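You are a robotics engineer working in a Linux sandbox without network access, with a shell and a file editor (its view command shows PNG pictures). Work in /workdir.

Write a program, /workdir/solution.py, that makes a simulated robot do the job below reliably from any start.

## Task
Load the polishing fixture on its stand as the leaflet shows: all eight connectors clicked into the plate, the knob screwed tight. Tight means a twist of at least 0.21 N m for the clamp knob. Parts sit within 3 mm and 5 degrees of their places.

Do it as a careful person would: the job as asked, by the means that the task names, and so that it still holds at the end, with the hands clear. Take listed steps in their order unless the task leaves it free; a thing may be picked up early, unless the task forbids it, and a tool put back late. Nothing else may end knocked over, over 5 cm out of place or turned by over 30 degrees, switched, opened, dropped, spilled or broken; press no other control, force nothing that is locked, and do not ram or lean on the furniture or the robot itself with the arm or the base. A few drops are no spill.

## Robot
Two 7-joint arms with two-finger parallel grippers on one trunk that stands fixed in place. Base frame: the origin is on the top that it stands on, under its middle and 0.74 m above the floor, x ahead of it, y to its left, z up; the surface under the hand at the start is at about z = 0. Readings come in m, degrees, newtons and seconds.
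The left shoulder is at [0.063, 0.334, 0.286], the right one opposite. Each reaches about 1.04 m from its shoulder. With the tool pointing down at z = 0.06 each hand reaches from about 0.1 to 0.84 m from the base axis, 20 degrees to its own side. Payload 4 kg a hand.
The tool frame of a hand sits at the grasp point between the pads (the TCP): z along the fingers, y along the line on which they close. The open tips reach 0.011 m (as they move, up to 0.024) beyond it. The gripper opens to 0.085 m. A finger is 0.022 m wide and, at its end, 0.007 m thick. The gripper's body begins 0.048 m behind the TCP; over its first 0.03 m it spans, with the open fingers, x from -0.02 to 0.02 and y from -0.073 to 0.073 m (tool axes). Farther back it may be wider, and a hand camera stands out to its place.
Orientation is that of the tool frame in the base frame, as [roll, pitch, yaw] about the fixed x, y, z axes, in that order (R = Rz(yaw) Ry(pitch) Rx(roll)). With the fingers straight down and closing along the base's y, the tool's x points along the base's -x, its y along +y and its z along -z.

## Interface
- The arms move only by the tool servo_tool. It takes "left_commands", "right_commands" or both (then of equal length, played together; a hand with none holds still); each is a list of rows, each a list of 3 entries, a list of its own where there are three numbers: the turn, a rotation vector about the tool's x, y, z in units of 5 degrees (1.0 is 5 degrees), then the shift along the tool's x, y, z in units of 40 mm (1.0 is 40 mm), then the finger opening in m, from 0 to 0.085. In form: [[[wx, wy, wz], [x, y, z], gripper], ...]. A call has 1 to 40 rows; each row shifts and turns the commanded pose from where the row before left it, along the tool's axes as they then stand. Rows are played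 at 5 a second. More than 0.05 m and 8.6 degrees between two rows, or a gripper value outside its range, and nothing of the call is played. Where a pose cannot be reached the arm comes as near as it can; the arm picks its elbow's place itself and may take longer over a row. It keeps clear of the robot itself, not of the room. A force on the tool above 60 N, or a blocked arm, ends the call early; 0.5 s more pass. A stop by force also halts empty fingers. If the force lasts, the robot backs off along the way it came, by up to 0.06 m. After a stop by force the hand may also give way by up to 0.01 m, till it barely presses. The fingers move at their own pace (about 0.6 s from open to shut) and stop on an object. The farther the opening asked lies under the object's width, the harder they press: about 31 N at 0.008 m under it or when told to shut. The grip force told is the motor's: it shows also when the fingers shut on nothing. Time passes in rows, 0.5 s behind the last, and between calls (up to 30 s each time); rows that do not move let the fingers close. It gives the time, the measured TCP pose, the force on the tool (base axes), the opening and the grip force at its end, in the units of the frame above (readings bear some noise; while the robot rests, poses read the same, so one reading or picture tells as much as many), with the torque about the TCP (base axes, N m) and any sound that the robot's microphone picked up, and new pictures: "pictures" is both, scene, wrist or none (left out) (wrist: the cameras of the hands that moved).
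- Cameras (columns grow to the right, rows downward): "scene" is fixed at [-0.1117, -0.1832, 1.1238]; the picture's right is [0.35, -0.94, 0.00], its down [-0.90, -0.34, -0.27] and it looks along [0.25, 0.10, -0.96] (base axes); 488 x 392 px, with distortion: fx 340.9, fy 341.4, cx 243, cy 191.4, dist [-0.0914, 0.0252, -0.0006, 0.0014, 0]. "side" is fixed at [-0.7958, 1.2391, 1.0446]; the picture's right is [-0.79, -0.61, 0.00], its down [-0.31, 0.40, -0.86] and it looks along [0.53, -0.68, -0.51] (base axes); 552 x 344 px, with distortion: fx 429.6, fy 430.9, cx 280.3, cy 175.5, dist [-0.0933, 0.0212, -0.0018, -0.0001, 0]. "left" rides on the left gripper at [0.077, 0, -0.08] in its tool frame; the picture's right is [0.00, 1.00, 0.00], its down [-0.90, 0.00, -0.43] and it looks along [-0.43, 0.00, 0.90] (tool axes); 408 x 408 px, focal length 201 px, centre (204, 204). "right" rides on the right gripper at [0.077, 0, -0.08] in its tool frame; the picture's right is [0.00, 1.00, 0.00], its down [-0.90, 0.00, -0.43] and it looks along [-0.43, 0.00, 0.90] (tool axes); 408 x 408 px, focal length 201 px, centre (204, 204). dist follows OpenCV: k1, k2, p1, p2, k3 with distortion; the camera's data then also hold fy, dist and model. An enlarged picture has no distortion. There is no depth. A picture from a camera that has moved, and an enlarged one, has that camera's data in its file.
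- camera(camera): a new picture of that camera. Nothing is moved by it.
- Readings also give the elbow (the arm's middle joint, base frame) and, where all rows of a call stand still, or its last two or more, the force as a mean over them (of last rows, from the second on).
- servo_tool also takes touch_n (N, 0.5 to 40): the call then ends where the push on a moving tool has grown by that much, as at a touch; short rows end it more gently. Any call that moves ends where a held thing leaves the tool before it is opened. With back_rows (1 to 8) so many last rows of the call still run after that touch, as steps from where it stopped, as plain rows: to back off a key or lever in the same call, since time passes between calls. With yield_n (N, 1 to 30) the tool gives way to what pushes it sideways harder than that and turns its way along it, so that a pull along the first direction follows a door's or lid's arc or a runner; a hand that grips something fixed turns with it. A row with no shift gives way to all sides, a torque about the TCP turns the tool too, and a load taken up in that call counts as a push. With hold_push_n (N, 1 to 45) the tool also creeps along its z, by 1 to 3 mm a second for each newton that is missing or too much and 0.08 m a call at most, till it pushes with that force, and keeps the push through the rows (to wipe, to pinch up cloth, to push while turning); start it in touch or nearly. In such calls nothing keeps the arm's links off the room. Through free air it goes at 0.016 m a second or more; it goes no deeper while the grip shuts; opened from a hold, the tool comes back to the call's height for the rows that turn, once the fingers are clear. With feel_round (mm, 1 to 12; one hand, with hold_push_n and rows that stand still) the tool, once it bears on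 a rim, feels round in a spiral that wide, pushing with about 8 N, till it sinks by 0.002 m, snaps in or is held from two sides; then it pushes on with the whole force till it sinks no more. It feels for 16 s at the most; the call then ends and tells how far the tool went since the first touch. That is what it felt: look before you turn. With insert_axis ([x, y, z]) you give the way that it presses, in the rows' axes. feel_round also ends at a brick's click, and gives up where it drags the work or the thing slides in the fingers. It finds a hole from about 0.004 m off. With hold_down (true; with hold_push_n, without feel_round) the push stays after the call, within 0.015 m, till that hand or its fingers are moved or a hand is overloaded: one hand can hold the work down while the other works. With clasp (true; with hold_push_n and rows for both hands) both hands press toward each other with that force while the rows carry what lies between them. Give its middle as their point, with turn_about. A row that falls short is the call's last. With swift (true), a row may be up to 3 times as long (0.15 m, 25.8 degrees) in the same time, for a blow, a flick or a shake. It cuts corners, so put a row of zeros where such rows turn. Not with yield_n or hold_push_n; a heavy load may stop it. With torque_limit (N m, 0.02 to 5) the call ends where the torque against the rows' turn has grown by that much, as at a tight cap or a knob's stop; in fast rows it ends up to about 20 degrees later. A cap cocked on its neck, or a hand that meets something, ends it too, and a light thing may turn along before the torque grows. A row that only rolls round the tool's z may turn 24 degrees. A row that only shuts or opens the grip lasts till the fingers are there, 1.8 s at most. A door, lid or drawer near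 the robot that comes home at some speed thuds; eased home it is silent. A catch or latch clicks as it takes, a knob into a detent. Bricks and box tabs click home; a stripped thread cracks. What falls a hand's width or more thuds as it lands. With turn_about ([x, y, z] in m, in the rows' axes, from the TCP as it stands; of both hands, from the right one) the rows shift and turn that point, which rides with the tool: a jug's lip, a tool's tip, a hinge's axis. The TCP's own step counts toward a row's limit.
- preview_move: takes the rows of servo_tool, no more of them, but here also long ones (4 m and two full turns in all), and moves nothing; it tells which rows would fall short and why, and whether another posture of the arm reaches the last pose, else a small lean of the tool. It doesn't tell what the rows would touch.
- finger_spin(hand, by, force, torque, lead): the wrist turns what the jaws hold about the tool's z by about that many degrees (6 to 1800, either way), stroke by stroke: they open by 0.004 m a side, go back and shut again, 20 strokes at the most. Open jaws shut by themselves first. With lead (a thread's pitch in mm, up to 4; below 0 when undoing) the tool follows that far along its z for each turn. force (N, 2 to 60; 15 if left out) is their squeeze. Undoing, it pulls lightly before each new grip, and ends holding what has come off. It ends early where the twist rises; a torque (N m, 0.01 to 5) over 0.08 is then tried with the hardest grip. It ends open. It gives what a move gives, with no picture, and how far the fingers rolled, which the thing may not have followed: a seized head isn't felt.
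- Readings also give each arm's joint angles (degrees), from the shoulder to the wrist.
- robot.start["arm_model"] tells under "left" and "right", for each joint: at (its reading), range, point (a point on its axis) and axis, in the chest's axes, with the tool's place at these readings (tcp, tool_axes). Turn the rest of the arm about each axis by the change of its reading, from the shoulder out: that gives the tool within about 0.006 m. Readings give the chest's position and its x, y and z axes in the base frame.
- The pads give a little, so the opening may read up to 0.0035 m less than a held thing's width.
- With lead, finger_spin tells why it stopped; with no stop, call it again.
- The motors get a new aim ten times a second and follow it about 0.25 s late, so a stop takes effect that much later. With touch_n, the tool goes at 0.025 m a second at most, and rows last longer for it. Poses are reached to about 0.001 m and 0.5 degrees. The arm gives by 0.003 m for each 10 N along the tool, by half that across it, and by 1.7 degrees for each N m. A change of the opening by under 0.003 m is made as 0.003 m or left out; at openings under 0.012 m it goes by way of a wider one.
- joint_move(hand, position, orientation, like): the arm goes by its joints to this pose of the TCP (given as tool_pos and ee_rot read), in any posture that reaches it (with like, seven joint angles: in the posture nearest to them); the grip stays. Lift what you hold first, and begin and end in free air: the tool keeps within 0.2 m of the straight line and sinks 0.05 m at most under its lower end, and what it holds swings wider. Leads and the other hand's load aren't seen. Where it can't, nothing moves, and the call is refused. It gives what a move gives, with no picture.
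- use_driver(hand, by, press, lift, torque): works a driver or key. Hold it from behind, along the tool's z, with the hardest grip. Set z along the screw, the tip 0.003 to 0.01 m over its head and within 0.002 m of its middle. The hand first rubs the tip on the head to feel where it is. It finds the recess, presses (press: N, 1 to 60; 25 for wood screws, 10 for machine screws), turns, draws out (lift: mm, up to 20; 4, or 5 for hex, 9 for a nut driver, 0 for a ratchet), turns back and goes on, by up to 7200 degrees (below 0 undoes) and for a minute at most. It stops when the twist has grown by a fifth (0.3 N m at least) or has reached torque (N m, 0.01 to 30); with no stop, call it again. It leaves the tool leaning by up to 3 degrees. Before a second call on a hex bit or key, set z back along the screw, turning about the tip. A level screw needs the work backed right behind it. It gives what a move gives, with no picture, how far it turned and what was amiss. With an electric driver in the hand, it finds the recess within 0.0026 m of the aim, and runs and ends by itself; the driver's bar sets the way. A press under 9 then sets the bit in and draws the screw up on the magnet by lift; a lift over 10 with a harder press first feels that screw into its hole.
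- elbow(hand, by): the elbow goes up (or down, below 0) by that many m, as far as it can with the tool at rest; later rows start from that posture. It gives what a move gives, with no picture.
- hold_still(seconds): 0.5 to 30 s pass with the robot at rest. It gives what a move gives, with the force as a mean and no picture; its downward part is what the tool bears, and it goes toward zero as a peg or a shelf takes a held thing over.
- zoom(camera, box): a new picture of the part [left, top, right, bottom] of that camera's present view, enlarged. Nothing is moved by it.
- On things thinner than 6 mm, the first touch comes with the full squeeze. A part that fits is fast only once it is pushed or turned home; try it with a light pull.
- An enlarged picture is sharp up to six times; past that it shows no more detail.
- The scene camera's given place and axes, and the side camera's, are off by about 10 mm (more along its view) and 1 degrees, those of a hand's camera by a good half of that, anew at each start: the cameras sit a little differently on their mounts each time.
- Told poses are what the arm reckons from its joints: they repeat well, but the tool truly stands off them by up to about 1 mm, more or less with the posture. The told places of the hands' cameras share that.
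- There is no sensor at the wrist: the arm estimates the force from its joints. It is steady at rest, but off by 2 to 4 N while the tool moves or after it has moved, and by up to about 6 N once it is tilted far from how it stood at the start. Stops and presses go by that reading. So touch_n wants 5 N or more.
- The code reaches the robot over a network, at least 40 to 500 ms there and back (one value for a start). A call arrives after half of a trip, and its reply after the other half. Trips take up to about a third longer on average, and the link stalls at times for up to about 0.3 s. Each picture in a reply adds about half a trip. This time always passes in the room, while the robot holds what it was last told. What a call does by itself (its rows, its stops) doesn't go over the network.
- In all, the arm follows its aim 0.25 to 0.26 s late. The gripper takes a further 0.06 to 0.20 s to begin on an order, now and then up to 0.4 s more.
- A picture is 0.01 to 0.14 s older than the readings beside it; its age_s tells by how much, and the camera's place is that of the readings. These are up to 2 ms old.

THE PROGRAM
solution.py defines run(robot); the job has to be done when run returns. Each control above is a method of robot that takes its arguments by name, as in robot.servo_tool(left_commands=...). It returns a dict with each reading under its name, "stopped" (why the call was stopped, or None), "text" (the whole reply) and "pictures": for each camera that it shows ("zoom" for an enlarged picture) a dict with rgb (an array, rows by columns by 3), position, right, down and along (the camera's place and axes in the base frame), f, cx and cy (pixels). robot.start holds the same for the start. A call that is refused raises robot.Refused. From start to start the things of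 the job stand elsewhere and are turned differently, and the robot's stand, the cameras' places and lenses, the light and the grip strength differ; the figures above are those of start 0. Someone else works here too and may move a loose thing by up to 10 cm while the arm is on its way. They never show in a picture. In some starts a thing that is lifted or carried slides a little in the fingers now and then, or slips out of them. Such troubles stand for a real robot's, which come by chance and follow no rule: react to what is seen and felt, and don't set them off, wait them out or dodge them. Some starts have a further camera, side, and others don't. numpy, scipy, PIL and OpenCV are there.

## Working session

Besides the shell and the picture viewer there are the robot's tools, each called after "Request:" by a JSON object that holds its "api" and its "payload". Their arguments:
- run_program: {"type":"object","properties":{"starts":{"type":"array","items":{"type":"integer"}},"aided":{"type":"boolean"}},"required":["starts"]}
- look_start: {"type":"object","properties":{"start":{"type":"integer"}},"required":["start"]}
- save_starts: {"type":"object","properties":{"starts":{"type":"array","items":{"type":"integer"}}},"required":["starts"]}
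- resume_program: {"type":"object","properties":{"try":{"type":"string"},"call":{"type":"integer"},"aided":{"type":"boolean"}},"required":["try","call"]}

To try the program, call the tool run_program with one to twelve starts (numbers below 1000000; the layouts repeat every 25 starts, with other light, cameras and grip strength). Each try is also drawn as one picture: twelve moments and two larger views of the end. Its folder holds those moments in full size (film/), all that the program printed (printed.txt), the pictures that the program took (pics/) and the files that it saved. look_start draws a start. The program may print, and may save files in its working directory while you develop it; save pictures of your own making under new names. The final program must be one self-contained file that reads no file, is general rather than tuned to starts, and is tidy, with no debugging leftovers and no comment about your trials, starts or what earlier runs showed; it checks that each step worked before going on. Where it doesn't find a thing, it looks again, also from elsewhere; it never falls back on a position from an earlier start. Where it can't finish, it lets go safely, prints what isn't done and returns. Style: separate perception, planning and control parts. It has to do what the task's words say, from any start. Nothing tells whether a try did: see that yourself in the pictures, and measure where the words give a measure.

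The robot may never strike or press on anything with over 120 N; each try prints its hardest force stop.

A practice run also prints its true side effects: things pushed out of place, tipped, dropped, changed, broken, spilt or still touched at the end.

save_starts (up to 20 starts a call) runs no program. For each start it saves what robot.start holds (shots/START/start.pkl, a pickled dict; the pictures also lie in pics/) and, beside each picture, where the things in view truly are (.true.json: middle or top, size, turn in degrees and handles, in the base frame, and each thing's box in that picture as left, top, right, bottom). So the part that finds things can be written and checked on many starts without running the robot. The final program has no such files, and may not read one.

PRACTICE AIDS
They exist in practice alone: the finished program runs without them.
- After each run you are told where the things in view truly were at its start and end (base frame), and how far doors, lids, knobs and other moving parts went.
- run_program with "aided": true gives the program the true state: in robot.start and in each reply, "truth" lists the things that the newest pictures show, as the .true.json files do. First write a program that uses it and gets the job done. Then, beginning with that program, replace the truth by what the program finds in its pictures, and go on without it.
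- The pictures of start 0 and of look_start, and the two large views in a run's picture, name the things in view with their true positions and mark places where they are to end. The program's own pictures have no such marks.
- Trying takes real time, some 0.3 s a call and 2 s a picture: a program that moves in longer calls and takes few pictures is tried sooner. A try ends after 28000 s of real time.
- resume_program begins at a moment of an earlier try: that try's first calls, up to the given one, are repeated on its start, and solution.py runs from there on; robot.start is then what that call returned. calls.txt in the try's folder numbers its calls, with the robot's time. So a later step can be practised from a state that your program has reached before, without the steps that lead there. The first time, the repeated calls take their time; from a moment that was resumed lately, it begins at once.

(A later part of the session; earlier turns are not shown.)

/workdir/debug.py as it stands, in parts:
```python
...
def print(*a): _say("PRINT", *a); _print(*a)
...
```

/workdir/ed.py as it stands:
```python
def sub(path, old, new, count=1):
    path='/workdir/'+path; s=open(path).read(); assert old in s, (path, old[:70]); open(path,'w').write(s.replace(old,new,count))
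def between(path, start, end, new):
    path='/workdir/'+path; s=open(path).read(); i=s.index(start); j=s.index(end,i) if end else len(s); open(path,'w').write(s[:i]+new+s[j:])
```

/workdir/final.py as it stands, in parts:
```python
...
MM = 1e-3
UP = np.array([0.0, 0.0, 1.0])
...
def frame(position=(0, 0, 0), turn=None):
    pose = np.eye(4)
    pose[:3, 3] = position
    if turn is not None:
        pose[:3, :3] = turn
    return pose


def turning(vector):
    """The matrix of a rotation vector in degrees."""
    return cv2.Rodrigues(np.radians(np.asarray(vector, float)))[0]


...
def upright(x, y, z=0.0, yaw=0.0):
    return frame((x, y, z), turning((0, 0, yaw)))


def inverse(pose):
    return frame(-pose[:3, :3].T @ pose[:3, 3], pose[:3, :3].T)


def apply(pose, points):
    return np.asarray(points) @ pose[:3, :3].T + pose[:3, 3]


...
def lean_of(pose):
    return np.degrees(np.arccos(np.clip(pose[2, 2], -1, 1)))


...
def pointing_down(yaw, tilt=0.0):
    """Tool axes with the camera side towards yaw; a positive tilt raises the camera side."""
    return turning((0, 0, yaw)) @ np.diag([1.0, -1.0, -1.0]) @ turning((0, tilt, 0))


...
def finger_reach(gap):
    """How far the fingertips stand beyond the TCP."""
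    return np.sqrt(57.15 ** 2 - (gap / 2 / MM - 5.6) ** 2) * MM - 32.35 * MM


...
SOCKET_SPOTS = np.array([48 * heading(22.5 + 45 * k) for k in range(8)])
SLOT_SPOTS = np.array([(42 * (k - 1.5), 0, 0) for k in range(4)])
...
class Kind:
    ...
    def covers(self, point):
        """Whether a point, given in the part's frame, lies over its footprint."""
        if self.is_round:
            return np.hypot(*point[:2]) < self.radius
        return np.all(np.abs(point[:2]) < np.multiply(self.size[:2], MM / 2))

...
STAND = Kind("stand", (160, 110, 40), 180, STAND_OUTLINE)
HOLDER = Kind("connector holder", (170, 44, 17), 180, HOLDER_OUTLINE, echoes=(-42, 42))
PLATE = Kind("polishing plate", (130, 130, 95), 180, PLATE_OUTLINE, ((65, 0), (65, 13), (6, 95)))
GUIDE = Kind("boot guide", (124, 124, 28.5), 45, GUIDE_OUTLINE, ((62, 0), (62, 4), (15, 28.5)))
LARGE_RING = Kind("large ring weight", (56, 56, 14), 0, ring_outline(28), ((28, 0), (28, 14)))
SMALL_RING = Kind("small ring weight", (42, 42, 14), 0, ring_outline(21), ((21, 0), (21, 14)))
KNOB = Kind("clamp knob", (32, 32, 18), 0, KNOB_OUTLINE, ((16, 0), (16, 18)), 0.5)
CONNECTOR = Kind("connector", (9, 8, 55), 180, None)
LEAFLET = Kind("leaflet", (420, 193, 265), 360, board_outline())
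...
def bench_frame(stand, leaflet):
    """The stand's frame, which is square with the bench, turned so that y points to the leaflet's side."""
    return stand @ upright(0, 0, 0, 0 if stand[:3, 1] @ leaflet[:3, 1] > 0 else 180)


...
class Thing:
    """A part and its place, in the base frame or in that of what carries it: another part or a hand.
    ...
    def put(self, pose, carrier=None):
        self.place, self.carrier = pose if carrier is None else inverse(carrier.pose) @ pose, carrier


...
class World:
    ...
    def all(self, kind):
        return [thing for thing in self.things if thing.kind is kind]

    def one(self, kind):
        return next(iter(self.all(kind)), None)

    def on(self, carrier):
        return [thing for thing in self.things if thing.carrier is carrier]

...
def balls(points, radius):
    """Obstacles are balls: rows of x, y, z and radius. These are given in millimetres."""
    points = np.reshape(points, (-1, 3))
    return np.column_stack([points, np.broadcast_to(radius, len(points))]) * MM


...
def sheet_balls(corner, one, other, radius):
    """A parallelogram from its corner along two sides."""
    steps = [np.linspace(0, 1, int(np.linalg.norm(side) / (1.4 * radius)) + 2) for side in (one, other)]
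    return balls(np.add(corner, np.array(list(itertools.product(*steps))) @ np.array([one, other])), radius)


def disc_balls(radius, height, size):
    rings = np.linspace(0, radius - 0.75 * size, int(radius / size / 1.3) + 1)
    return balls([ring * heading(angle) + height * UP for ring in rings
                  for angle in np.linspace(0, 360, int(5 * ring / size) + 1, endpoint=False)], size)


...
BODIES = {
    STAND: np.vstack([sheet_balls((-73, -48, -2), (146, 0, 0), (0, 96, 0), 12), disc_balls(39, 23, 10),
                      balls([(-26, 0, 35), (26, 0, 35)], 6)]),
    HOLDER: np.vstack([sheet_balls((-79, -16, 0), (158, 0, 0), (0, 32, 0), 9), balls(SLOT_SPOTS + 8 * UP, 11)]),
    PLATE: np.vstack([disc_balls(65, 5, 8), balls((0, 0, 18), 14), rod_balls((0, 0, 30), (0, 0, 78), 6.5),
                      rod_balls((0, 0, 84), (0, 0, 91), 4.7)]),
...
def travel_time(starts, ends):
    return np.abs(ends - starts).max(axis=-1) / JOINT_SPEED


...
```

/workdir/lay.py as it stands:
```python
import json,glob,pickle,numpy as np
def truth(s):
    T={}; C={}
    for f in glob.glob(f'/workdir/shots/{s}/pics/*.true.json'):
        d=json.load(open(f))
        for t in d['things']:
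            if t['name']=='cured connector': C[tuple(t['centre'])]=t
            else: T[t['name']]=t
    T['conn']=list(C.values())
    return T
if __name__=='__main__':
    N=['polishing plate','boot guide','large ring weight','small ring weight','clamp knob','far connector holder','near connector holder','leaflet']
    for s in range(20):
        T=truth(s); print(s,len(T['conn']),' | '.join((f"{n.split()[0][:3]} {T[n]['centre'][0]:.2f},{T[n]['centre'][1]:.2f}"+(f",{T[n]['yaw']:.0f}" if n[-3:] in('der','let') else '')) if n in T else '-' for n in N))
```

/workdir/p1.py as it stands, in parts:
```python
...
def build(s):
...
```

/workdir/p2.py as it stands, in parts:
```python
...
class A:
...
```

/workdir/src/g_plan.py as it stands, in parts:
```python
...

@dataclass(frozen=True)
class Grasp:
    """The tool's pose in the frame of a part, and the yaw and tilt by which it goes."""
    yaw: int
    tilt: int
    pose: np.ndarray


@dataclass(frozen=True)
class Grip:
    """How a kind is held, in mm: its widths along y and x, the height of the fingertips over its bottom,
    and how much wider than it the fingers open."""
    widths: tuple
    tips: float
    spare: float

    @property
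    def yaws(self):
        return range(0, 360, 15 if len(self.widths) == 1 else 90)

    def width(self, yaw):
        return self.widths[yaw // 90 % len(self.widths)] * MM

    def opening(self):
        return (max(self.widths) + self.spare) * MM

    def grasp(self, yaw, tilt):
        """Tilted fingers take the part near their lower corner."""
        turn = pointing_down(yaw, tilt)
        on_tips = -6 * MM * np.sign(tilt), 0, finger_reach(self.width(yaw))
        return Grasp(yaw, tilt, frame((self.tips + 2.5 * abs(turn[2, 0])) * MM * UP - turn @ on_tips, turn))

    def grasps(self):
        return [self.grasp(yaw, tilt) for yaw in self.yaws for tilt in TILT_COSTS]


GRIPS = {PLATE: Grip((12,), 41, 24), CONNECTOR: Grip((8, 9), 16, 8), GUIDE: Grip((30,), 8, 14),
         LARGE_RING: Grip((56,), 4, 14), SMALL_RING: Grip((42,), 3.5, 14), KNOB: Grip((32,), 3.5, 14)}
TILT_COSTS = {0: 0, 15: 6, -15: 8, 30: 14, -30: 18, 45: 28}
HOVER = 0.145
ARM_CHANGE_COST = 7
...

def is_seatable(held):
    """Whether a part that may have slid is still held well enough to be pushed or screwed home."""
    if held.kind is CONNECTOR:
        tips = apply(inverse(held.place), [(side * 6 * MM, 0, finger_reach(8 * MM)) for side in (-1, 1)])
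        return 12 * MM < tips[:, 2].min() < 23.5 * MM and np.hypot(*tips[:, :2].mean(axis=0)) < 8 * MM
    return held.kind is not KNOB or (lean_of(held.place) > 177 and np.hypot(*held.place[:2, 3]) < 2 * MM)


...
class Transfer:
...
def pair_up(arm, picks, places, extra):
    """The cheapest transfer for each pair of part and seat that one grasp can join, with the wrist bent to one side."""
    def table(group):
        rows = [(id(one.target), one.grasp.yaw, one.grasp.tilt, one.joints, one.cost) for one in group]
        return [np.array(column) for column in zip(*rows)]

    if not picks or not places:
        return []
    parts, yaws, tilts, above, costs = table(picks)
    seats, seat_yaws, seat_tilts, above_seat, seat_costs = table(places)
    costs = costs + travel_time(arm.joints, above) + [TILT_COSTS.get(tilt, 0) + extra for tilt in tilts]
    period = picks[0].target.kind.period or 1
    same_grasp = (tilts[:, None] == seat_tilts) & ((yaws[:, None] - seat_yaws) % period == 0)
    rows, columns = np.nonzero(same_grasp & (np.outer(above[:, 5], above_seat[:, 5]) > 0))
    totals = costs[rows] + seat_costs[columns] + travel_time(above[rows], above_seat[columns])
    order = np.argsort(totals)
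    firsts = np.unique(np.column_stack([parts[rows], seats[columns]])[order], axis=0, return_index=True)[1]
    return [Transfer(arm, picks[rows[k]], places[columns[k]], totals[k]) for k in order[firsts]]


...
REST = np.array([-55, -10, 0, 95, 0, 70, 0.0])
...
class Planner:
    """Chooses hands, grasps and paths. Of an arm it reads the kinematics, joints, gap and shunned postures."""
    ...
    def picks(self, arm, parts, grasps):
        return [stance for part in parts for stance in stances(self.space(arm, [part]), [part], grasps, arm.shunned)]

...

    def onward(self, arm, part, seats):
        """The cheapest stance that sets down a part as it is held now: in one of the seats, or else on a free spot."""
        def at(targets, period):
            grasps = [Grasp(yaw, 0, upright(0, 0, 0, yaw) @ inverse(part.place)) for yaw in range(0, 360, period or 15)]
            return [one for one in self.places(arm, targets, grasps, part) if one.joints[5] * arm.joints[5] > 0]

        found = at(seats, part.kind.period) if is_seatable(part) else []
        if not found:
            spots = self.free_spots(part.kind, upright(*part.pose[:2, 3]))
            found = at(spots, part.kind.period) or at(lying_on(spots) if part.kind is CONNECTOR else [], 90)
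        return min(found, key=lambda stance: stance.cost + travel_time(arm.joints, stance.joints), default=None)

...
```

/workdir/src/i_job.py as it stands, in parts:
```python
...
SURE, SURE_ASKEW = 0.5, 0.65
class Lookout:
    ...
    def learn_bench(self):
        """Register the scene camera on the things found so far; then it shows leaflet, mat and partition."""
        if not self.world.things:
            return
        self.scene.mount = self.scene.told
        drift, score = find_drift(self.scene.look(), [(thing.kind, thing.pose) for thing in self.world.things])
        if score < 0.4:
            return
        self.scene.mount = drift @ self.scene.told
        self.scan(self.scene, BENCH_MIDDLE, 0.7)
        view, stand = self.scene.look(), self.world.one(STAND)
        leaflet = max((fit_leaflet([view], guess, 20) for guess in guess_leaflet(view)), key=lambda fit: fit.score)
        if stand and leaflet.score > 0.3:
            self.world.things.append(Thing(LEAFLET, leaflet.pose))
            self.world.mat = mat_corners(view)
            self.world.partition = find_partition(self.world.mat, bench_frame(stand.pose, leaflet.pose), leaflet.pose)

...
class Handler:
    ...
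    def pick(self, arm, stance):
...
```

```bash
cd /workdir && awk '/slipped out/{f=1} f' runs/032_start52/debug.txt | cut -c1-220 | grep -v "no grasp" | head -30; cat p4.py
```

```text
[50 t59] PRINT Setback: the connector slipped out.
[51 t61]   joint r  [ 489.7 -432.9  195.3] F[ 1.7  2.7 -2.8] g16.6 dq0 q[-13.  24.   0.  97.  -0.  59. -16.]   
[55 t62]   joint r  [ 569.5 -432.3  194.4] F[ 0.5  1.4 -0.7] g16.6 dq1 q[-11.  34.   1.  81.  -0.  66. -18.]   
[58 t62]   silh#32,29 mid[ 402.85 -434.06    4.5 ] lean90 dir172 s0.53/0.54
[58 t62] PICK connector right y180 t-15 c0 [ 402.62 -392.4     8.16]
[59 t68]   joint r  [ 402.4 -391.8  187.6] F[ 2.3  0.1 -1.4] g16.6 dq1 q[-14.  24.  -3. 102.  -1.  69.  -7.]   
[61 t68]   fit#34 connector holder [ 421.48 -398.59   -0.1 ] d[-1.02  0.59 -0.1 ] y161.1 s0.91/1.00
[63 t70]   servo r  [ 402.5 -392.6   96.7] F[ 0.1 -0.1 -2. ] g16.6   
[64 t70]   fit#35 connector holder [ 422.43 -399.2    -0.18] d[ 0.95 -0.61 -0.18] y161.2 s0.93/0.97
[65 t72]   servo r {'touch_n': 9} [ 403.8 -393.1   49.6] F[-1.7  2.2 -0.5] g16.6   
[66 t74]   servo r  [ 403.8 -393.4   50.4] F[-1.6  2.4  0.2] g8.1   
[67 t76]   servo r  [ 403.  -393.1  187.7] F[ 1.8 -0.7 -0.6] g8.1   
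[67 t76] PLACE connector right y180 t-15 c0 [ 295.59 -262.37   33.61] 
[68 t78]   joint r  [ 295.9 -262.1  187.1] F[ 0.3  0.5 -1.1] g8.1 dq4 q[ -2.   9.  -4. 124. -12.  58. -39.]   
[69 t78]   held#36 connector d[ 0.67  0.13 -0.18] r[-0.14 -0.    0.03] s0.72/0.67 at [ 295.14 -261.41  144.53]
[69 t78]   fit#36 polishing plate [ 249.38 -243.82   31.14] d[-1.85  0.23  1.14] y134.9 s0.91/0.92
[71 t80]   servo r  [ 293.6 -263.5  100. ] F[1.8 1.9 0.2] g8.1   
[72 t80]   held#37 connector d[-0.07 -0.04  0.02] r[ 0.02 -0.   -0.02] s0.72/0.67 at [ 292.82 -262.73   57.43]
[72 t80]   fit#37 polishing plate [ 249.92 -244.19   30.87] d[ 0.54 -0.37  0.87] y134.9 s0.98/0.58
[73 t81]   servo r  [ 295.1 -263.9   93.4] F[ 1.2  1.8 -1.1] g8.1   
[74 t83]   servo r {'touch_n': 8} [ 295.  -263.6   80.6] F[-0.3  1.9 -0.8] g8.1 TOUCH  
[75 t84]   servo r  [ 294.5 -263.6   80.5] F[ 1.2  2.6 10.3] g8.1   
[76 t85]   servo r  [ 294.3 -263.7   79.5] F[ 2.1  4.1 14.3] g8.1   
[77 t86]   servo r  [ 294.3 -263.6   79.2] F[ 2.5  1.9 16.4] g8.1   
[78 t86]   servo r  [ 294.1 -263.7   77. ] F[ 3.7  1.7 15.8] g8.1   
[79 t87]   servo r  [ 294.1 -263.3   76.1] F[ 3.8  1.9 16.1] g8.1  ['heard: snap'] 
[80 t88]   servo r  [ 294.  -263.3   76.2] F[-0.3  1.9 -2.7] g8.1   
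[81 t90]   servo r  [ 294.  -263.2   76.3] F[ 0.   2.1 -0.5] g16.6   
[82 t91]   servo r  [ 294.6 -263.7  188.6] F[ 1.  -0.5 -2.1] g16.6   
[83 t91] PICK connector right y90 t0 c0 [ 482.07 -419.5     7.82]
from p2 import *
import collections
rng=np.random.default_rng(1)
tot=collections.Counter()
for s in eval(sys.argv[1]):
    st,W,K=build(s); arms=[A(sd,K[sd],REST) for sd in K]; P=Planner(W,arms); S,PL=W.one(STAND),W.one(PLATE)
    for a in arms: a.gap=.017
    PL.put(S.pose@upright(0,0,.03),S)
    B=inverse(bench_frame(S.pose,W.one(LEAFLET).pose)); far=lambda t:-(B@t.pose)[1,3]
    socks=sorted([Thing(CONNECTOR,frame((sp+3*UP)*MM),PL) for sp in SOCKET_SPOTS],key=far)
    cons=[c for H in sorted(W.all(HOLDER),key=far) for c in W.on(H)]
    out=''; T=[]
    for c,so in zip(cons,socks):
        a,b=c.pose[:2,3].copy(),so.pose[:2,3]
        for rep in range(1):
            for _ in range(200):
                p=a+rng.random()*(b-a)+rng.normal(0,.04,2); pose=upright(*p,0,rng.random()*360)@LYING
                pts=apply(pose,[(0,y*MM,z*MM) for z in (0,14,28,42,55) for y in(-4.5,4.5)])
                if not any(t.kind.covers(apply(inverse(t.pose),q)) for t in W.things if t.kind is not CONNECTOR for q in pts) and np.hypot(*p)>.1 and min(np.hypot(p[0]-.063,p[1]+y) for y in(.334,-.334))>.1: break
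            c.put(pose); t0=time.time(); t=P.righting(c,None); T.append(time.time()-t0)
            k='X' if not t else 'R' if lean_of(t.place.target.pose)<10 else 'm'
            if k=='X':
                if any(P.picks(arm,[c],FALLEN_GRASPS) for arm in arms): k='x'
            if k=='m':
                c.put(t.place.target.pose); t2=P.righting(c,None)
                if not t2 or lean_of(t2.place.target.pose)>10: k='?'
            tot[k]+=1; out+=k
            if t: tot[t.pick.grasp.tilt]+=1
        c.put(so.pose,PL)
    print(s,out,round(max(T),1),flush=True)
print(tot)
```

View /workdir/runs/032_start52/film.png

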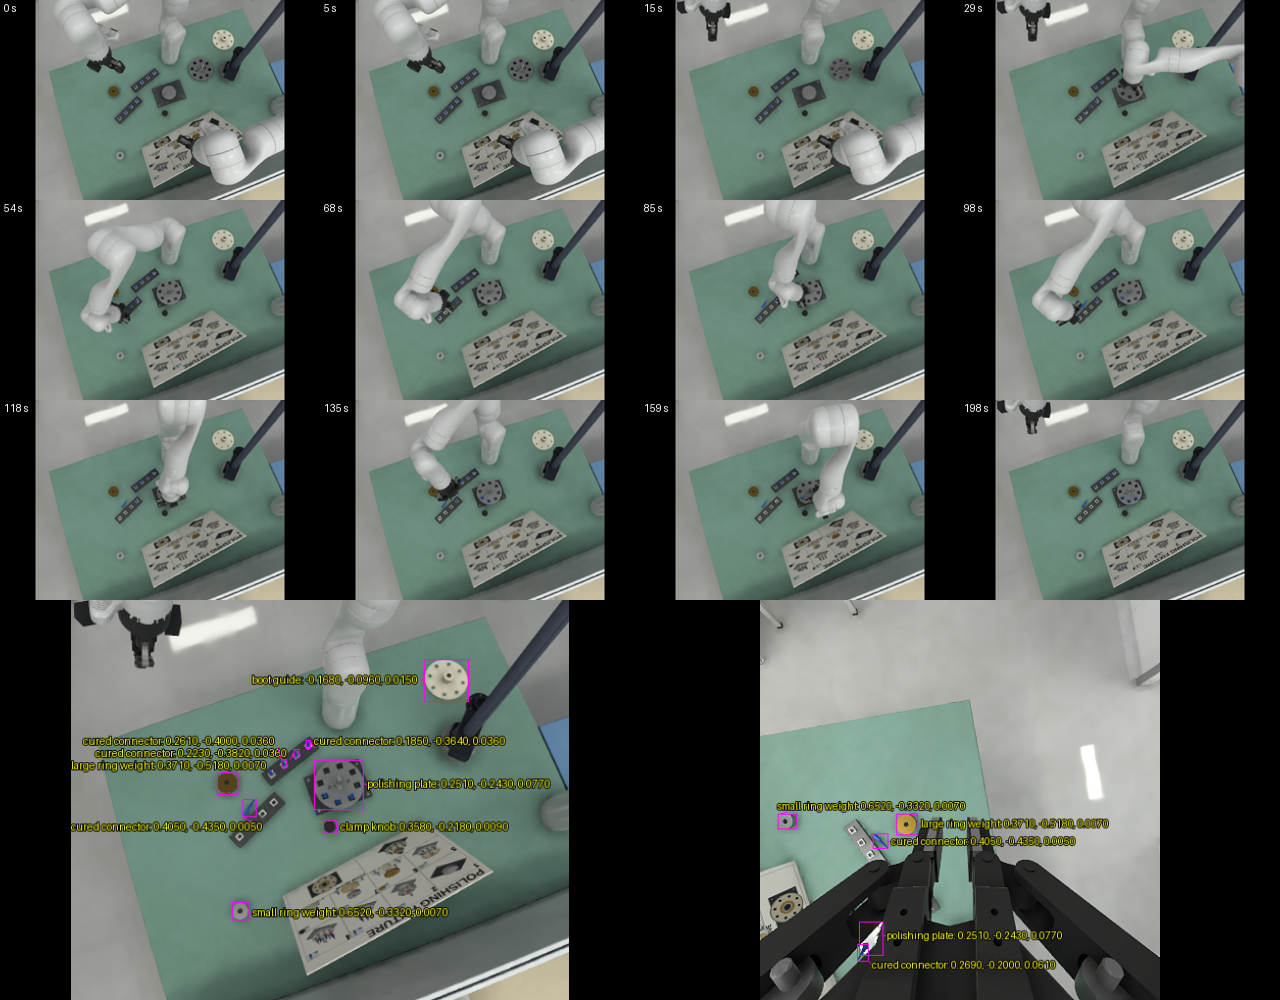

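```bash
cd /workdir && cat > t.py <<'EOF'
from ed import *
sub("src/i_job.py", "leaflet.score > 0.3:", "leaflet.score > SURE_ASKEW:")
EOF
python3 t.py; cat p2.py | head -40; cat src/a_geom.py | sed -n 60,128p; for r in runs/03[12]_start*; do grep -H -A14 "connector slipped" $r/debug.txt | grep -E "silh|PICK|PLACE" | cut -c1-170 | head -4; done
```

```text
from p1 import *
class A:
    def __init__(s,side,k,q): s.side,s.kinematics,s.joints,s.gap,s.shunned=side,k,np.array(q),.085,[]
    @property
    def pose(s): return s.kinematics.forward(s.joints[None])[0][0]
def at_bottom(arm,stance):
    q=arm.kinematics.postures((stance.target.pose@stance.grasp.pose)[None])[0]
    return q[np.nanargmin(np.abs(q-stance.joints).max(axis=1))]
def sim(s,verbose=True):
    st,W,K=build(s); arms=[A(sd,K[sd],st[sd+'_joint angles']) for sd in K]; P=Planner(W,arms); busy=None; line=''; T=0; t00=time.time()
    S,PL=W.one(STAND),W.one(PLATE); out=[]; n=[0,0,0]; helps=[]
    def go(arm,q):
        nonlocal T
        t0=time.time(); p=P.path(arm,q)
        if p is None: arm.joints=q; return 'NOPATH'
        d=sum(travel_time(a,b)+.7 for a,b in zip([arm.joints]+p,p)); T+=d; arm.joints=q
        return f"{len(p)}:{d:.0f}"+(f"({time.time()-t0:.0f}s)" if time.time()-t0>1 else '')
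    def move(things,seats):
        nonlocal busy
        while seats:
            t0=time.time(); t=P.next_transfer(things,seats,busy); dt=time.time()-t0
            if not t: out.append(f"{things[0].kind.name[:5]} NONE"); th=things.pop(); g=seats.pop(); th.put(g.pose,g.carrier); continue
            arm=t.arm; th=t.pick.target; r=''; seat=t.place.target; o=P.other(arm)
            if arm is not busy:
                r='park '+go(o,REST.copy())+' '; busy=arm; n[1]+=1
            arm.gap=GRIPS[th.kind].opening(); r+=go(arm,t.pick.joints); th.place,th.carrier=inverse(t.pick.grasp.pose),arm; arm.gap=GRIPS[th.kind].width(0)
            r+=' '+go(arm,t.place.joints); n[2]+=t.pick.grasp.tilt!=0
            th.put(seat.pose,seat.carrier)
            if seat in seats: seats.remove(seat); things.remove(th)
            else: r+=f' STAGE {seat.pose[:2,3]}'; n[0]+=1
            out.append(f"{th.kind.name[:5]} {arm.side[0]} y{t.pick.grasp.yaw} t{t.pick.grasp.tilt} c{t.pick.cost:.0f}+{t.place.cost:.0f}={t.cost:.0f} [{dt:.1f}s] {r}")
    move([PL],[Thing(PLATE,upright(0,0,.03),S)])
    B=inverse(bench_frame(S.pose,W.one(LEAFLET).pose)); far=lambda t:-(B@t.pose)[1,3]
    socks=sorted([Thing(CONNECTOR,frame((sp+3*UP)*MM),PL) for sp in SOCKET_SPOTS],key=far)
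    for H,gs in zip(sorted(W.all(HOLDER),key=far),(socks[:4],socks[4:])): move(W.on(H),gs)
    for k,z in((GUIDE,28),(LARGE_RING,56.5),(SMALL_RING,70.5),(KNOB,92)): move([W.one(k)],[Thing(k,upright(0,0,z*MM),PL)])
    print('==',s,S.pose[:2,3],'travel',round(T),'cpu',round(time.time()-t00),'stage/switch/tilted',n,'helps',*helps,*['\n  '+o for o in out if verbose or 'NOP' in o or 'NONE' in o],flush=True)
if __name__=='__main__':
    for s in eval(sys.argv[1]): sim(s,len(sys.argv)>2)
def apply(pose, points):
    return np.asarray(points) @ pose[:3, :3].T + pose[:3, 3]


def shifted(pose, by):
    return frame(pose[:3, 3] + by, pose[:3, :3])


def yaw_of(pose):
    return np.degrees(np.arctan2(pose[1, 0], pose[0, 0]))


def turned_like(pose, other, period):
    """The pose spun by whole periods, or freely if there is none, until it is nearest to the other."""
    spin = yaw_of(inverse(pose) @ other)
    return pose @ upright(0, 0, 0, period * round(spin / period) if period else spin)


def lean_of(pose):
    return np.degrees(np.arccos(np.clip(pose[2, 2], -1, 1)))


def heading(angle):
    return np.array([np.cos(np.radians(angle)), np.sin(np.radians(angle)), 0.0])


def unit(vectors):
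    return vectors / np.maximum(np.linalg.norm(vectors, axis=-1, keepdims=True), 1e-12)


def apart(one, other):
    """The level distance between two poses."""
    return np.hypot(*(one[:2, 3] - other[:2, 3]))


def pointing_down(yaw, tilt=0.0):
    """Tool axes with the camera side towards yaw; a positive tilt raises the camera side."""
    return turning((0, 0, yaw)) @ np.diag([1.0, -1.0, -1.0]) @ turning((0, tilt, 0))


def box(x, y, z):
    """The two corners of a box whose ranges are given in millimetres."""
    return np.sort(np.array([x, y, z], float), axis=1).T * MM


def box_corners(low, high):
    return np.array(list(itertools.product(*zip(low, high))))


def ring_points(radius, height, count=16):
    return np.array([radius * heading(angle) + height * UP for angle in np.arange(count) * 360 / count])


def finger_reach(gap):
    """How far the fingertips stand beyond the TCP."""
    return np.sqrt(57.15 ** 2 - (gap / 2 / MM - 5.6) ** 2) * MM - 32.35 * MM


def finger_boxes(gap):
    """The fingers, their links and the palm as boxes in the tool frame."""
    half, tip, shut = gap / 2 / MM, finger_reach(gap) / MM, 1 - gap / WIDEST
    spans = [(11, (half, half + 7), (tip - 12, tip)), (11, (half, half + 14), (tip - 42, tip - 11)),
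             (20, (0, 20), (-80, -48)), (20, (0, 40), (-80, -62))]
    for width, start, end in ((19.5, (half + 8.3, tip - 45.5), (13.2, -77)),
                              (14, (half + 25.7, tip - 51), (62 - 7 * shut, -87 + 24 * shut))):
        joints = np.linspace(start, end, 4)
        for ends in zip(joints, joints[1:]):
            spans.append((width, *zip(np.min(ends, axis=0) - 6.5, np.max(ends, axis=0) + 6.5)))
    return np.array([box((-width, width), side * np.array(y), z) for width, y, z in spans for side in (-1, 1)])
runs/031_start51/debug.txt-[156 t196]   silh#58,55 mid[  53.48 -117.14    7.88] lean101 dir166 s0.77/0.98
runs/031_start51/debug.txt-[156 t196] PICK connector left y0 t-95 c0 [  79.72 -123.48   13.15]
runs/031_start51/debug.txt-[220 t283]   silh#79,76 mid[ 102.03 -171.63   38.2 ] lean1 dir179 s0.64/1.00
runs/031_start51/debug.txt-[224 t286]   silh#82,76 mid[ 101.91 -171.05   37.74] lean2 dir175 s0.72/1.00
runs/031_start52/debug.txt-[245 t306]   silh#79,76 mid[ 165.85 -108.1     4.5 ] lean90 dir-108 s0.93/1.00
runs/031_start52/debug.txt-[245 t306] PICK connector right y0 t100 c2 [174.2 -81.9   4.5]
runs/031_start52/debug.txt-[256 t325] PLACE connector right y0 t100 c1 [95.11 97.19  4.  ] STAGE
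runs/031_start55/debug.txt-[167 t214]   silh#62,59 mid[ 156.94 -435.21   33.77] lean0 dir-176 s0.72/0.92
runs/031_start55/debug.txt-[167 t214] PICK connector right y180 t-30 c1 [ 157.05 -435.2     6.27]
runs/031_start55/debug.txt-[176 t226] PLACE connector right y0 t-30 c0 [ 236.97 -155.61   33.76] 
runs/032_start52/debug.txt-[58 t62]   silh#32,29 mid[ 402.85 -434.06    4.5 ] lean90 dir172 s0.53/0.54
runs/032_start52/debug.txt-[58 t62] PICK connector right y180 t-15 c0 [ 402.62 -392.4     8.16]
runs/032_start52/debug.txt-[67 t76] PLACE connector right y180 t-15 c0 [ 295.59 -262.37   33.61] 
runs/032_start53/debug.txt-[218 t256]   silh#74,71 mid[166.74 -76.59  13.3 ] lean90 dir-175 s0.59/0.73
runs/032_start53/debug.txt-[218 t256] PICK connector right y0 t-85 c6 [194.13 -74.07  13.49]
runs/032_start53/debug.txt-[229 t276] PLACE connector right y0 t-85 c0 [201.13 145.93   4.  ] STAGE
runs/032_start57/debug.txt-[164 t216]   silh#64,61 mid[ 221.59 -323.25    4.5 ] lean90 dir-152 s0.56/0.58
runs/032_start57/debug.txt-[164 t216] PICK connector right y0 t-125 c8 [ 245.94 -310.47    4.5 ]
```

```bash
cd /workdir && grep -n "GRIPS\|\.tilt\|\.yaw\b\|grip\b\|grip\.\|Grasp(" src/*.py debug.py p2.py | cut -c1-190; cat p1.py | head -30
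```

```text
src/g_plan.py:123:        return Grasp(yaw, tilt, frame((self.tips + 2.5 * abs(turn[2, 0])) * MM * UP - turn @ on_tips, turn))
src/g_plan.py:129:GRIPS = {PLATE: Grip((12,), 41, 24), CONNECTOR: Grip((8, 9), 16, 8), GUIDE: Grip((30,), 8, 14),
src/g_plan.py:150:    return Grasp(0, tilt, upright(0, 0, 0, yaw) @ frame(tips - turn[:, 2] * finger_reach(8 * MM), turn))
src/g_plan.py:161:    return kind is not KNOB or grasp.tilt == 0
src/g_plan.py:201:    costs, joints = space.approaches(tools, backs, GRIPS[targets[0].kind].opening())
src/g_plan.py:212:        rows = [(id(one.target), one.grasp.yaw, one.grasp.tilt, one.joints, one.cost) for one in group]
src/g_plan.py:312:        grasps = GRIPS[kind].grasps()
src/g_plan.py:334:            grasps = [Grasp(yaw, 0, upright(0, 0, 0, yaw) @ inverse(part.place)) for yaw in range(0, 360, period or 15)]
src/i_job.py:233:        part, grip, grasp = stance.target, GRIPS[stance.target.kind], stance.grasp.pose
src/i_job.py:238:        near = max(0.07 - part.pose[2, 3], (part.kind.size[2] + 8) * MM) - grip.tips * MM
src/i_job.py:239:        arm.opening = grip.opening()
src/i_job.py:254:        grip, fallen = GRIPS[part.kind], is_fallen(part)
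src/i_job.py:259:        if abs(arm.gap - grip.width(grasp.yaw)) > 4 * MM:
src/i_job.py:260:            arm.set_fingers(grip.opening())
src/i_job.py:272:        arm.set_fingers(GRIPS[part.kind].opening())
src/i_job.py:275:    def check_grip(self, arm):
src/i_job.py:284:        self.check_grip(arm)
src/i_job.py:298:        self.check_grip(arm)
src/i_job.py:332:        self.check_grip(arm)
src/i_job.py:383:            arm.set_fingers(GRIPS[CONNECTOR].opening())
src/i_job.py:472:        self.handler.check_grip(arm)
debug.py:55:_wrap(Handler, "pick", before=lambda s, arm, st: _say("PICK", st.target.kind.name, arm.side, f"y{st.grasp.yaw} t{st.grasp.tilt} c{st.cost:.0f}", st.target.pose[:3, 3] / MM))
debug.py:56:_wrap(Handler, "place", before=lambda s, arm, st: _say("PLACE", st.target.kind.name, arm.side, f"y{st.grasp.yaw} t{st.grasp.tilt} c{st.cost:.0f}", st.target.pose[:3, 3] / MM, "" 
p2.py:26:            arm.gap=GRIPS[th.kind].opening(); r+=go(arm,t.pick.joints); th.place,th.carrier=inverse(t.pick.grasp.pose),arm; arm.gap=GRIPS[th.kind].width(0)
p2.py:27:            r+=' '+go(arm,t.place.joints); n[2]+=t.pick.grasp.tilt!=0
p2.py:31:            out.append(f"{th.kind.name[:5]} {arm.side[0]} y{t.pick.grasp.yaw} t{t.pick.grasp.tilt} c{t.pick.cost:.0f}+{t.place.cost:.0f}={t.cost:.0f} [{dt:.1f}s] {r}")
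from dev import *
from lay import truth
load('a','b','c','d','e','f','g'); G=globals()
F=pickle.load(open('found.pkl','rb'))
def build(s):
    st=pickle.load(open(f'shots/{s}/start.pkl','rb')); T=truth(s); W=World(); f=F[s]
    for n,t in T.items():
        for k in (HOLDER,PLATE,GUIDE,LARGE_RING,SMALL_RING,KNOB):
            if n.endswith(k.name): W.things.append(Thing(k,upright(*t['centre'][:2],0,t['yaw'])))
    for n,p,sc in f['found']:
        if n=='stand' and not W.one(STAND): W.things.append(Thing(STAND,upright(*p[:2,3],0,yaw_of(p))))
        if n!='stand' and len(W.all(HOLDER))<2 and apart(p,W.one(HOLDER).pose)>.04: W.things.append(Thing(HOLDER,upright(*p[:2,3],0,yaw_of(p))))
    if len(W.all(HOLDER))<2:
        H=W.one(HOLDER); c=np.array([t['centre'] for t in T['conn'] if abs(apply(inverse(H.pose),t['centre'])[1])>.02])
        W.things.append(Thing(HOLDER,upright(*c.mean(0)[:2],0,np.degrees(np.arctan2(*np.linalg.svd(c[:,:2]-c[:,:2].mean(0))[2][0][::-1])))))
    for H in W.all(HOLDER):
        for sp in SLOT_SPOTS: W.things.append(Thing(CONNECTOR,frame((sp+8*UP)*MM),H))
    W.things.append(Thing(LEAFLET,upright(*f['leaflet'][:2,3],0,yaw_of(f['leaflet'])))); W.mat=f['corners']; W.partition=find_partition(W.mat,bench_frame(W.one(STAND).pose,W.one(LEAFLET).pose),W.one(LEAFLET).pose)
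    chest=frame(st['chest position'],np.transpose(st['chest axes']))
    K={sd:Kinematics(st['arm_model'][sd],chest) for sd in('left','right')}
    return st,W,K
if __name__=='__main__':
    for s in range(20):
        st,W,K=build(s); S=W.one(STAND); L=W.one(LEAFLET)
        print(s,None if S is None else (S.pose[:2,3],round(yaw_of(S.pose))),round(yaw_of(L.pose)),None if S is None else apply(inverse(L.pose),S.pose[:3,3]),np.array(st['left_joint angles']).round(),np.array(st['right_joint angles']).round())
    print(K['left'].limits.T,K['left'].axes,K['right'].axes)
    for sd in K:
        print(K[sd].forward(np.array([[0,-10,0,95,0,70,0],[60,-10,0,95,0,70,0.]]))[0][:,:3,3])
    print({k.name:len(v) for k,v in BODIES.items()},len(PARTITION),len(MAST))
```

```bash
cd /workdir && cat > t.py <<'EOF'
from ed import *
between("src/g_plan.py", "@dataclass(frozen=True)\nclass Grasp:", "def is_seatable(held):", '''@dataclass(frozen=True)
class Grasp:
    """The tool's pose in the frame of a part, and the fingers' gap when they hold the part and when they pass it.

    Grasps of one way hold the part alike, but for a turn that leaves it looking the same.
    """
    way: tuple
    pose: np.ndarray
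    width: float
    opening: float
    cost: float = 0


@dataclass(frozen=True)
class Grip:
    """How a kind is held, in mm: its widths along y and x, the height of the fingertips over its bottom,
    and how much wider than it the fingers open."""
    widths: tuple
    tips: float
    spare: float

    def grasp(self, yaw, tilt, period):
        """Tilted fingers take the part near their lower corner."""
        turn, width = pointing_down(yaw, tilt), self.widths[yaw // 90 % len(self.widths)] * MM
        on_tips = -6 * MM * np.sign(tilt), 0, finger_reach(width)
        pose = frame((self.tips + 2.5 * abs(turn[2, 0])) * MM * UP - turn @ on_tips, turn)
        return Grasp((yaw % (period or 1), tilt), pose, width, (max(self.widths) + self.spare) * MM, TILT_COSTS[tilt])

    def grasps(self, period):
        yaws = range(0, 360, 15 if len(self.widths) == 1 else 90)
        return [self.grasp(yaw, tilt, period) for yaw in yaws for tilt in TILT_COSTS]


GRIPS = {PLATE: Grip((12,), 41, 24), CONNECTOR: Grip((8, 9), 16, 8), GUIDE: Grip((30,), 8, 14),
         LARGE_RING: Grip((56,), 4, 14), SMALL_RING: Grip((42,), 3.5, 14), KNOB: Grip((32,), 3.5, 14)}
TILT_COSTS = {0: 0, 15: 6, -15: 8, 30: 14, -30: 18, 45: 28}
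HOVER = 0.145
ARM_CHANGE_COST = 7
LYING, FALLEN_LEAN = frame((27 * MM, 0, 4 * MM), turning((0, -90, 0))), 20


def is_fallen(part):
    return part.kind is CONNECTOR and part.carrier is None and lean_of(part.pose) > FALLEN_LEAN


def lying_on(spots):
    """Seats in which a connector lies on these spots, pointing either way."""
    return [Thing(CONNECTOR, spot.pose @ upright(0, 0, 0, yaw) @ LYING) for spot in spots for yaw in (0, 180)]


def side_grasps(tilt, along, aside=0):
    """Grasps on a lying connector: the fingers end level with its axis, and begin this many mm from its foot."""
    turn = pointing_down(180 * (tilt > 0), tilt)
    tips = np.array([1 + 11 * abs(turn[0, 0]), aside, along + 11 * abs(turn[2, 0])]) * MM
    pose = frame(tips - turn[:, 2] * finger_reach(8 * MM), turn)
    return [Grasp((tilt, along, aside), upright(0, 0, 0, roll) @ pose, 8 * MM, 17 * MM) for roll in range(0, 360, 90)]


def end_grasps(tilt, aside):
    """Grasps on a lying connector's two ends, this many mm off the middle of the pads."""
    turn, length = turning((0, 0, tilt)) @ np.array([[0, 0, -1], [1, 0, 0], [0, -1, 0]]), CONNECTOR.size[2] * MM
    tips = turn @ (aside * MM, 0, finger_reach(length) * 0 - MM) + length / 2 * UP
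    poses = [frame(tips - turn[:, 2] * finger_reach(length), turn) @ upright(0, 0, 0, yaw) for yaw in (0, 180)]
    return [Grasp((tilt, aside, side), upright(0, 0, 0, roll) @ pose, length, length + 8 * MM)
            for roll in range(0, 360, 90) for side, pose in enumerate(poses)]


RIGHTING_WAYS = [(-35, 3), (52, 3), (62, 3)]
SHIFTING_WAYS = [(-55, 3), (-75, 3), (-90, 3), (90, 3), (-120, 3), (120, 3), (-105, 12), (75, 12),
                 (-70, 22), (-95, 22), (100, 22), (-125, 22), (-85, -10), (95, -10)]
FALLEN_GRASPS = [grasp for way in RIGHTING_WAYS + SHIFTING_WAYS for grasp in side_grasps(*way)]


def can_seat(kind, grasp):
    """The knob is spun about the tool's axis, so it has to be held straight."""
    return kind is not KNOB or lean_of(grasp.pose) > 177


''')
sub("src/g_plan.py", "GRIPS[targets[0].kind].opening())", "grasps[0].opening)")
between("src/g_plan.py", "    def table(group):", "    totals = costs[rows]", '''    def table(group):
        rows = [(id(one.target), ways.index(one.grasp.way), one.joints, one.cost) for one in group]
        return [np.array(column) for column in zip(*rows)]

    if not picks or not places:
        return []
    ways = list({one.grasp.way for one in picks + places})
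    parts, part_ways, above, costs = table(picks)
    seats, seat_ways, above_seat, seat_costs = table(places)
    costs = costs + travel_time(arm.joints, above) + [pick.grasp.cost + extra for pick in picks]
    rows, columns = np.nonzero((part_ways[:, None] == seat_ways) & (np.outer(above[:, 5], above_seat[:, 5]) > 0))
''')
sub("src/g_plan.py", "GRIPS[kind].grasps()", "GRIPS[kind].grasps(kind.period)")
sub("src/g_plan.py", "    def onward(self, arm, part, seats):", "    def onward(self, arm, part, grasp, seats):")
sub("src/g_plan.py", '''            grasps = [Grasp(yaw, 0, upright(0, 0, 0, yaw) @ inverse(part.place)) for yaw in range(0, 360, period or 15)]
''', '''            turns = [upright(0, 0, 0, yaw) for yaw in range(0, 360, period or 15)]
            grasps = [replace(grasp, pose=turn @ inverse(part.place)) for turn in turns]
''')
EOF
python3 t.py && cat > p5.py <<'EOF'
# coverage of hemmed-in connectors by grasp families
from p2 import *
import collections
rng=np.random.default_rng(2)
def tight():
    BODIES[HOLDER]=np.vstack([sheet_balls((-77,-14,0),(154,0,0),(0,28,0),9),balls(SLOT_SPOTS+8*UP,11)])
    BODIES[STAND]=np.vstack([sheet_balls((-70,-45,-2),(140,0,0),(0,90,0),12),disc_balls(39,23,10),balls([(-26,0,35),(26,0,35)],6)])
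if 't' in sys.argv[2]: tight()
FAM=dict(base=FALLEN_GRASPS,
 off=[g for t in(-90,90,-120,120,-65) for al in(-10,3,22) for a in(-2.5,2.5) for g in side_grasps(t,al,a)],
 tip=[g for t in(-90,90,-120,120,-65) for al in(42,) for a in(-3.5,0,3.5) for g in side_grasps(t,al,a)],
 end0=[g for a in(0,-8,8) for g in end_grasps(0,a)],
 endt=[g for t in(-25,25) for a in(0,-8,8) for g in end_grasps(t,a)])
rows=[]
for s in eval(sys.argv[1]):
    st,W,K=build(s); arms=[A(sd,K[sd],REST) for sd in K]; P=Planner(W,arms); S,PL=W.one(STAND),W.one(PLATE)
    for a in arms: a.gap=.017
    PL.put(S.pose@upright(0,0,.03),S)
    B=inverse(bench_frame(S.pose,W.one(LEAFLET).pose)); far=lambda t:-(B@t.pose)[1,3]
    socks=sorted([Thing(CONNECTOR,frame((sp+3*UP)*MM),PL) for sp in SOCKET_SPOTS],key=far)
    Hs=sorted(W.all(HOLDER),key=far)
    for H,sk in zip(Hs,(socks[:4],socks[4:])):
        cons=W.on(H)
        for c in cons: c.put(sk[cons.index(c)].pose,PL)
        c=cons[-1]; keep=c.place
        for rep in range(8):
            T=H if rep<6 else S; L,Wd=np.array(T.kind.size[:2])/2
            for _ in range(5000):
                top=rep==5
                pose=T.pose@upright(*(rng.uniform(-1,1,2)*(L+40,Wd+40)*MM),8*MM*top,rng.random()*360 if rng.random()<.6 else rng.normal(0,12)+180*rng.integers(2))@LYING
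                pts=apply(pose,[(0,y*r*MM,z*MM) for z,r in ((0,3),(2,4.5),(12,4.5),(24,4.5),(34,4),(45,2.9),(55,1.8)) for y in(-1,1)])
                loc=apply(inverse(T.pose),pts)/MM; d=np.max(np.abs(loc[:,:2])-(L,Wd),axis=1).min()
                if top:
                    if (np.abs(loc[:6,:2])<(L,Wd)).all() and np.abs(loc[:,None,:2]-SLOT_SPOTS[:,:2]).max(axis=2).min()>9: break
                elif 0<d<15 and not any(t.kind.covers(apply(inverse(t.pose),q)) for t in W.things if t.kind not in(CONNECTOR,) and t.carrier is None for q in pts): break
            c.put(pose); r={}
            for n,gs in FAM.items(): r[n]=any(P.picks(arm,[c],gs) for arm in arms)
            ang=abs((np.degrees(np.arctan2(*(inverse(T.pose)@pose)[[1,0],2]))+90)%180-90)
            rows.append(r)
            if not any(r.values()): print(s,T.kind.name[:5],'top' if top else '',f"gap{d:.0f} ang{ang:.0f} mid",loc[6:8,:2].mean(0).round(),'foot',loc[:2,:2].mean(0).round(),flush=True)
        c.place,c.carrier=keep,PL
print(len(rows))
for k in range(5):
  for combo in itertools.combinations(list(FAM)[1:],k): print(combo,round(np.mean([r['base'] or any(r[n] for n in combo) for r in rows]),3))
EOF
(python3 p5.py "range(0,20,2)" - > /tmp/a.txt &  python3 p5.py "range(0,20,2)" t > /tmp/b.txt; wait); tail -17 /tmp/a.txt; cat /tmp/b.txt
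```

```text
160
() 0.725
('off',) 0.806
('tip',) 0.812
('end0',) 0.812
('endt',) 0.831
('off', 'tip') 0.862
('off', 'end0') 0.856
('off', 'endt') 0.869
('tip', 'end0') 0.856
('tip', 'endt') 0.875
('end0', 'endt') 0.85
('off', 'tip', 'end0') 0.894
('off', 'tip', 'endt') 0.906
('off', 'end0', 'endt') 0.888
('tip', 'end0', 'endt') 0.894
('off', 'tip', 'end0', 'endt') 0.925
2 stand  gap9 ang11 mid [-5. 72.] foot [-28.  76.]
2 conne  gap7 ang86 mid [-98.   2.] foot [-96. -22.]
2 conne  gap8 ang2 mid [-1. 34.] foot [-25.  35.]
4 conne  gap14 ang4 mid [121.  37.] foot [97. 39.]
6 conne  gap6 ang3 mid [-91. -34.] foot [-67. -33.]
6 stand  gap1 ang8 mid [23. 62.] foot [-0. 65.]
8 stand  gap7 ang5 mid [-6. 69.] foot [17. 67.]
8 conne  gap2 ang2 mid [ 63. -29.] foot [ 87. -29.]
8 stand  gap6 ang7 mid [-39.  68.] foot [-62.  66.]
10 conne  gap1 ang13 mid [21. 32.] foot [-2. 37.]
14 stand  gap10 ang2 mid [-5. 71.] foot [19. 70.]
16 stand  gap1 ang1 mid [-57. -61.] foot [-33. -61.]
160
() 0.75
('off',) 0.825
('tip',) 0.831
('end0',) 0.838
('endt',) 0.856
('off', 'tip') 0.875
('off', 'end0') 0.869
('off', 'endt') 0.881
('tip', 'end0') 0.875
('tip', 'endt') 0.888
('end0', 'endt') 0.875
('off', 'tip', 'end0') 0.906
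('off', 'tip', 'endt') 0.912
('off', 'end0', 'endt') 0.894
('tip', 'end0', 'endt') 0.906
('off', 'tip', 'end0', 'endt') 0.925
```

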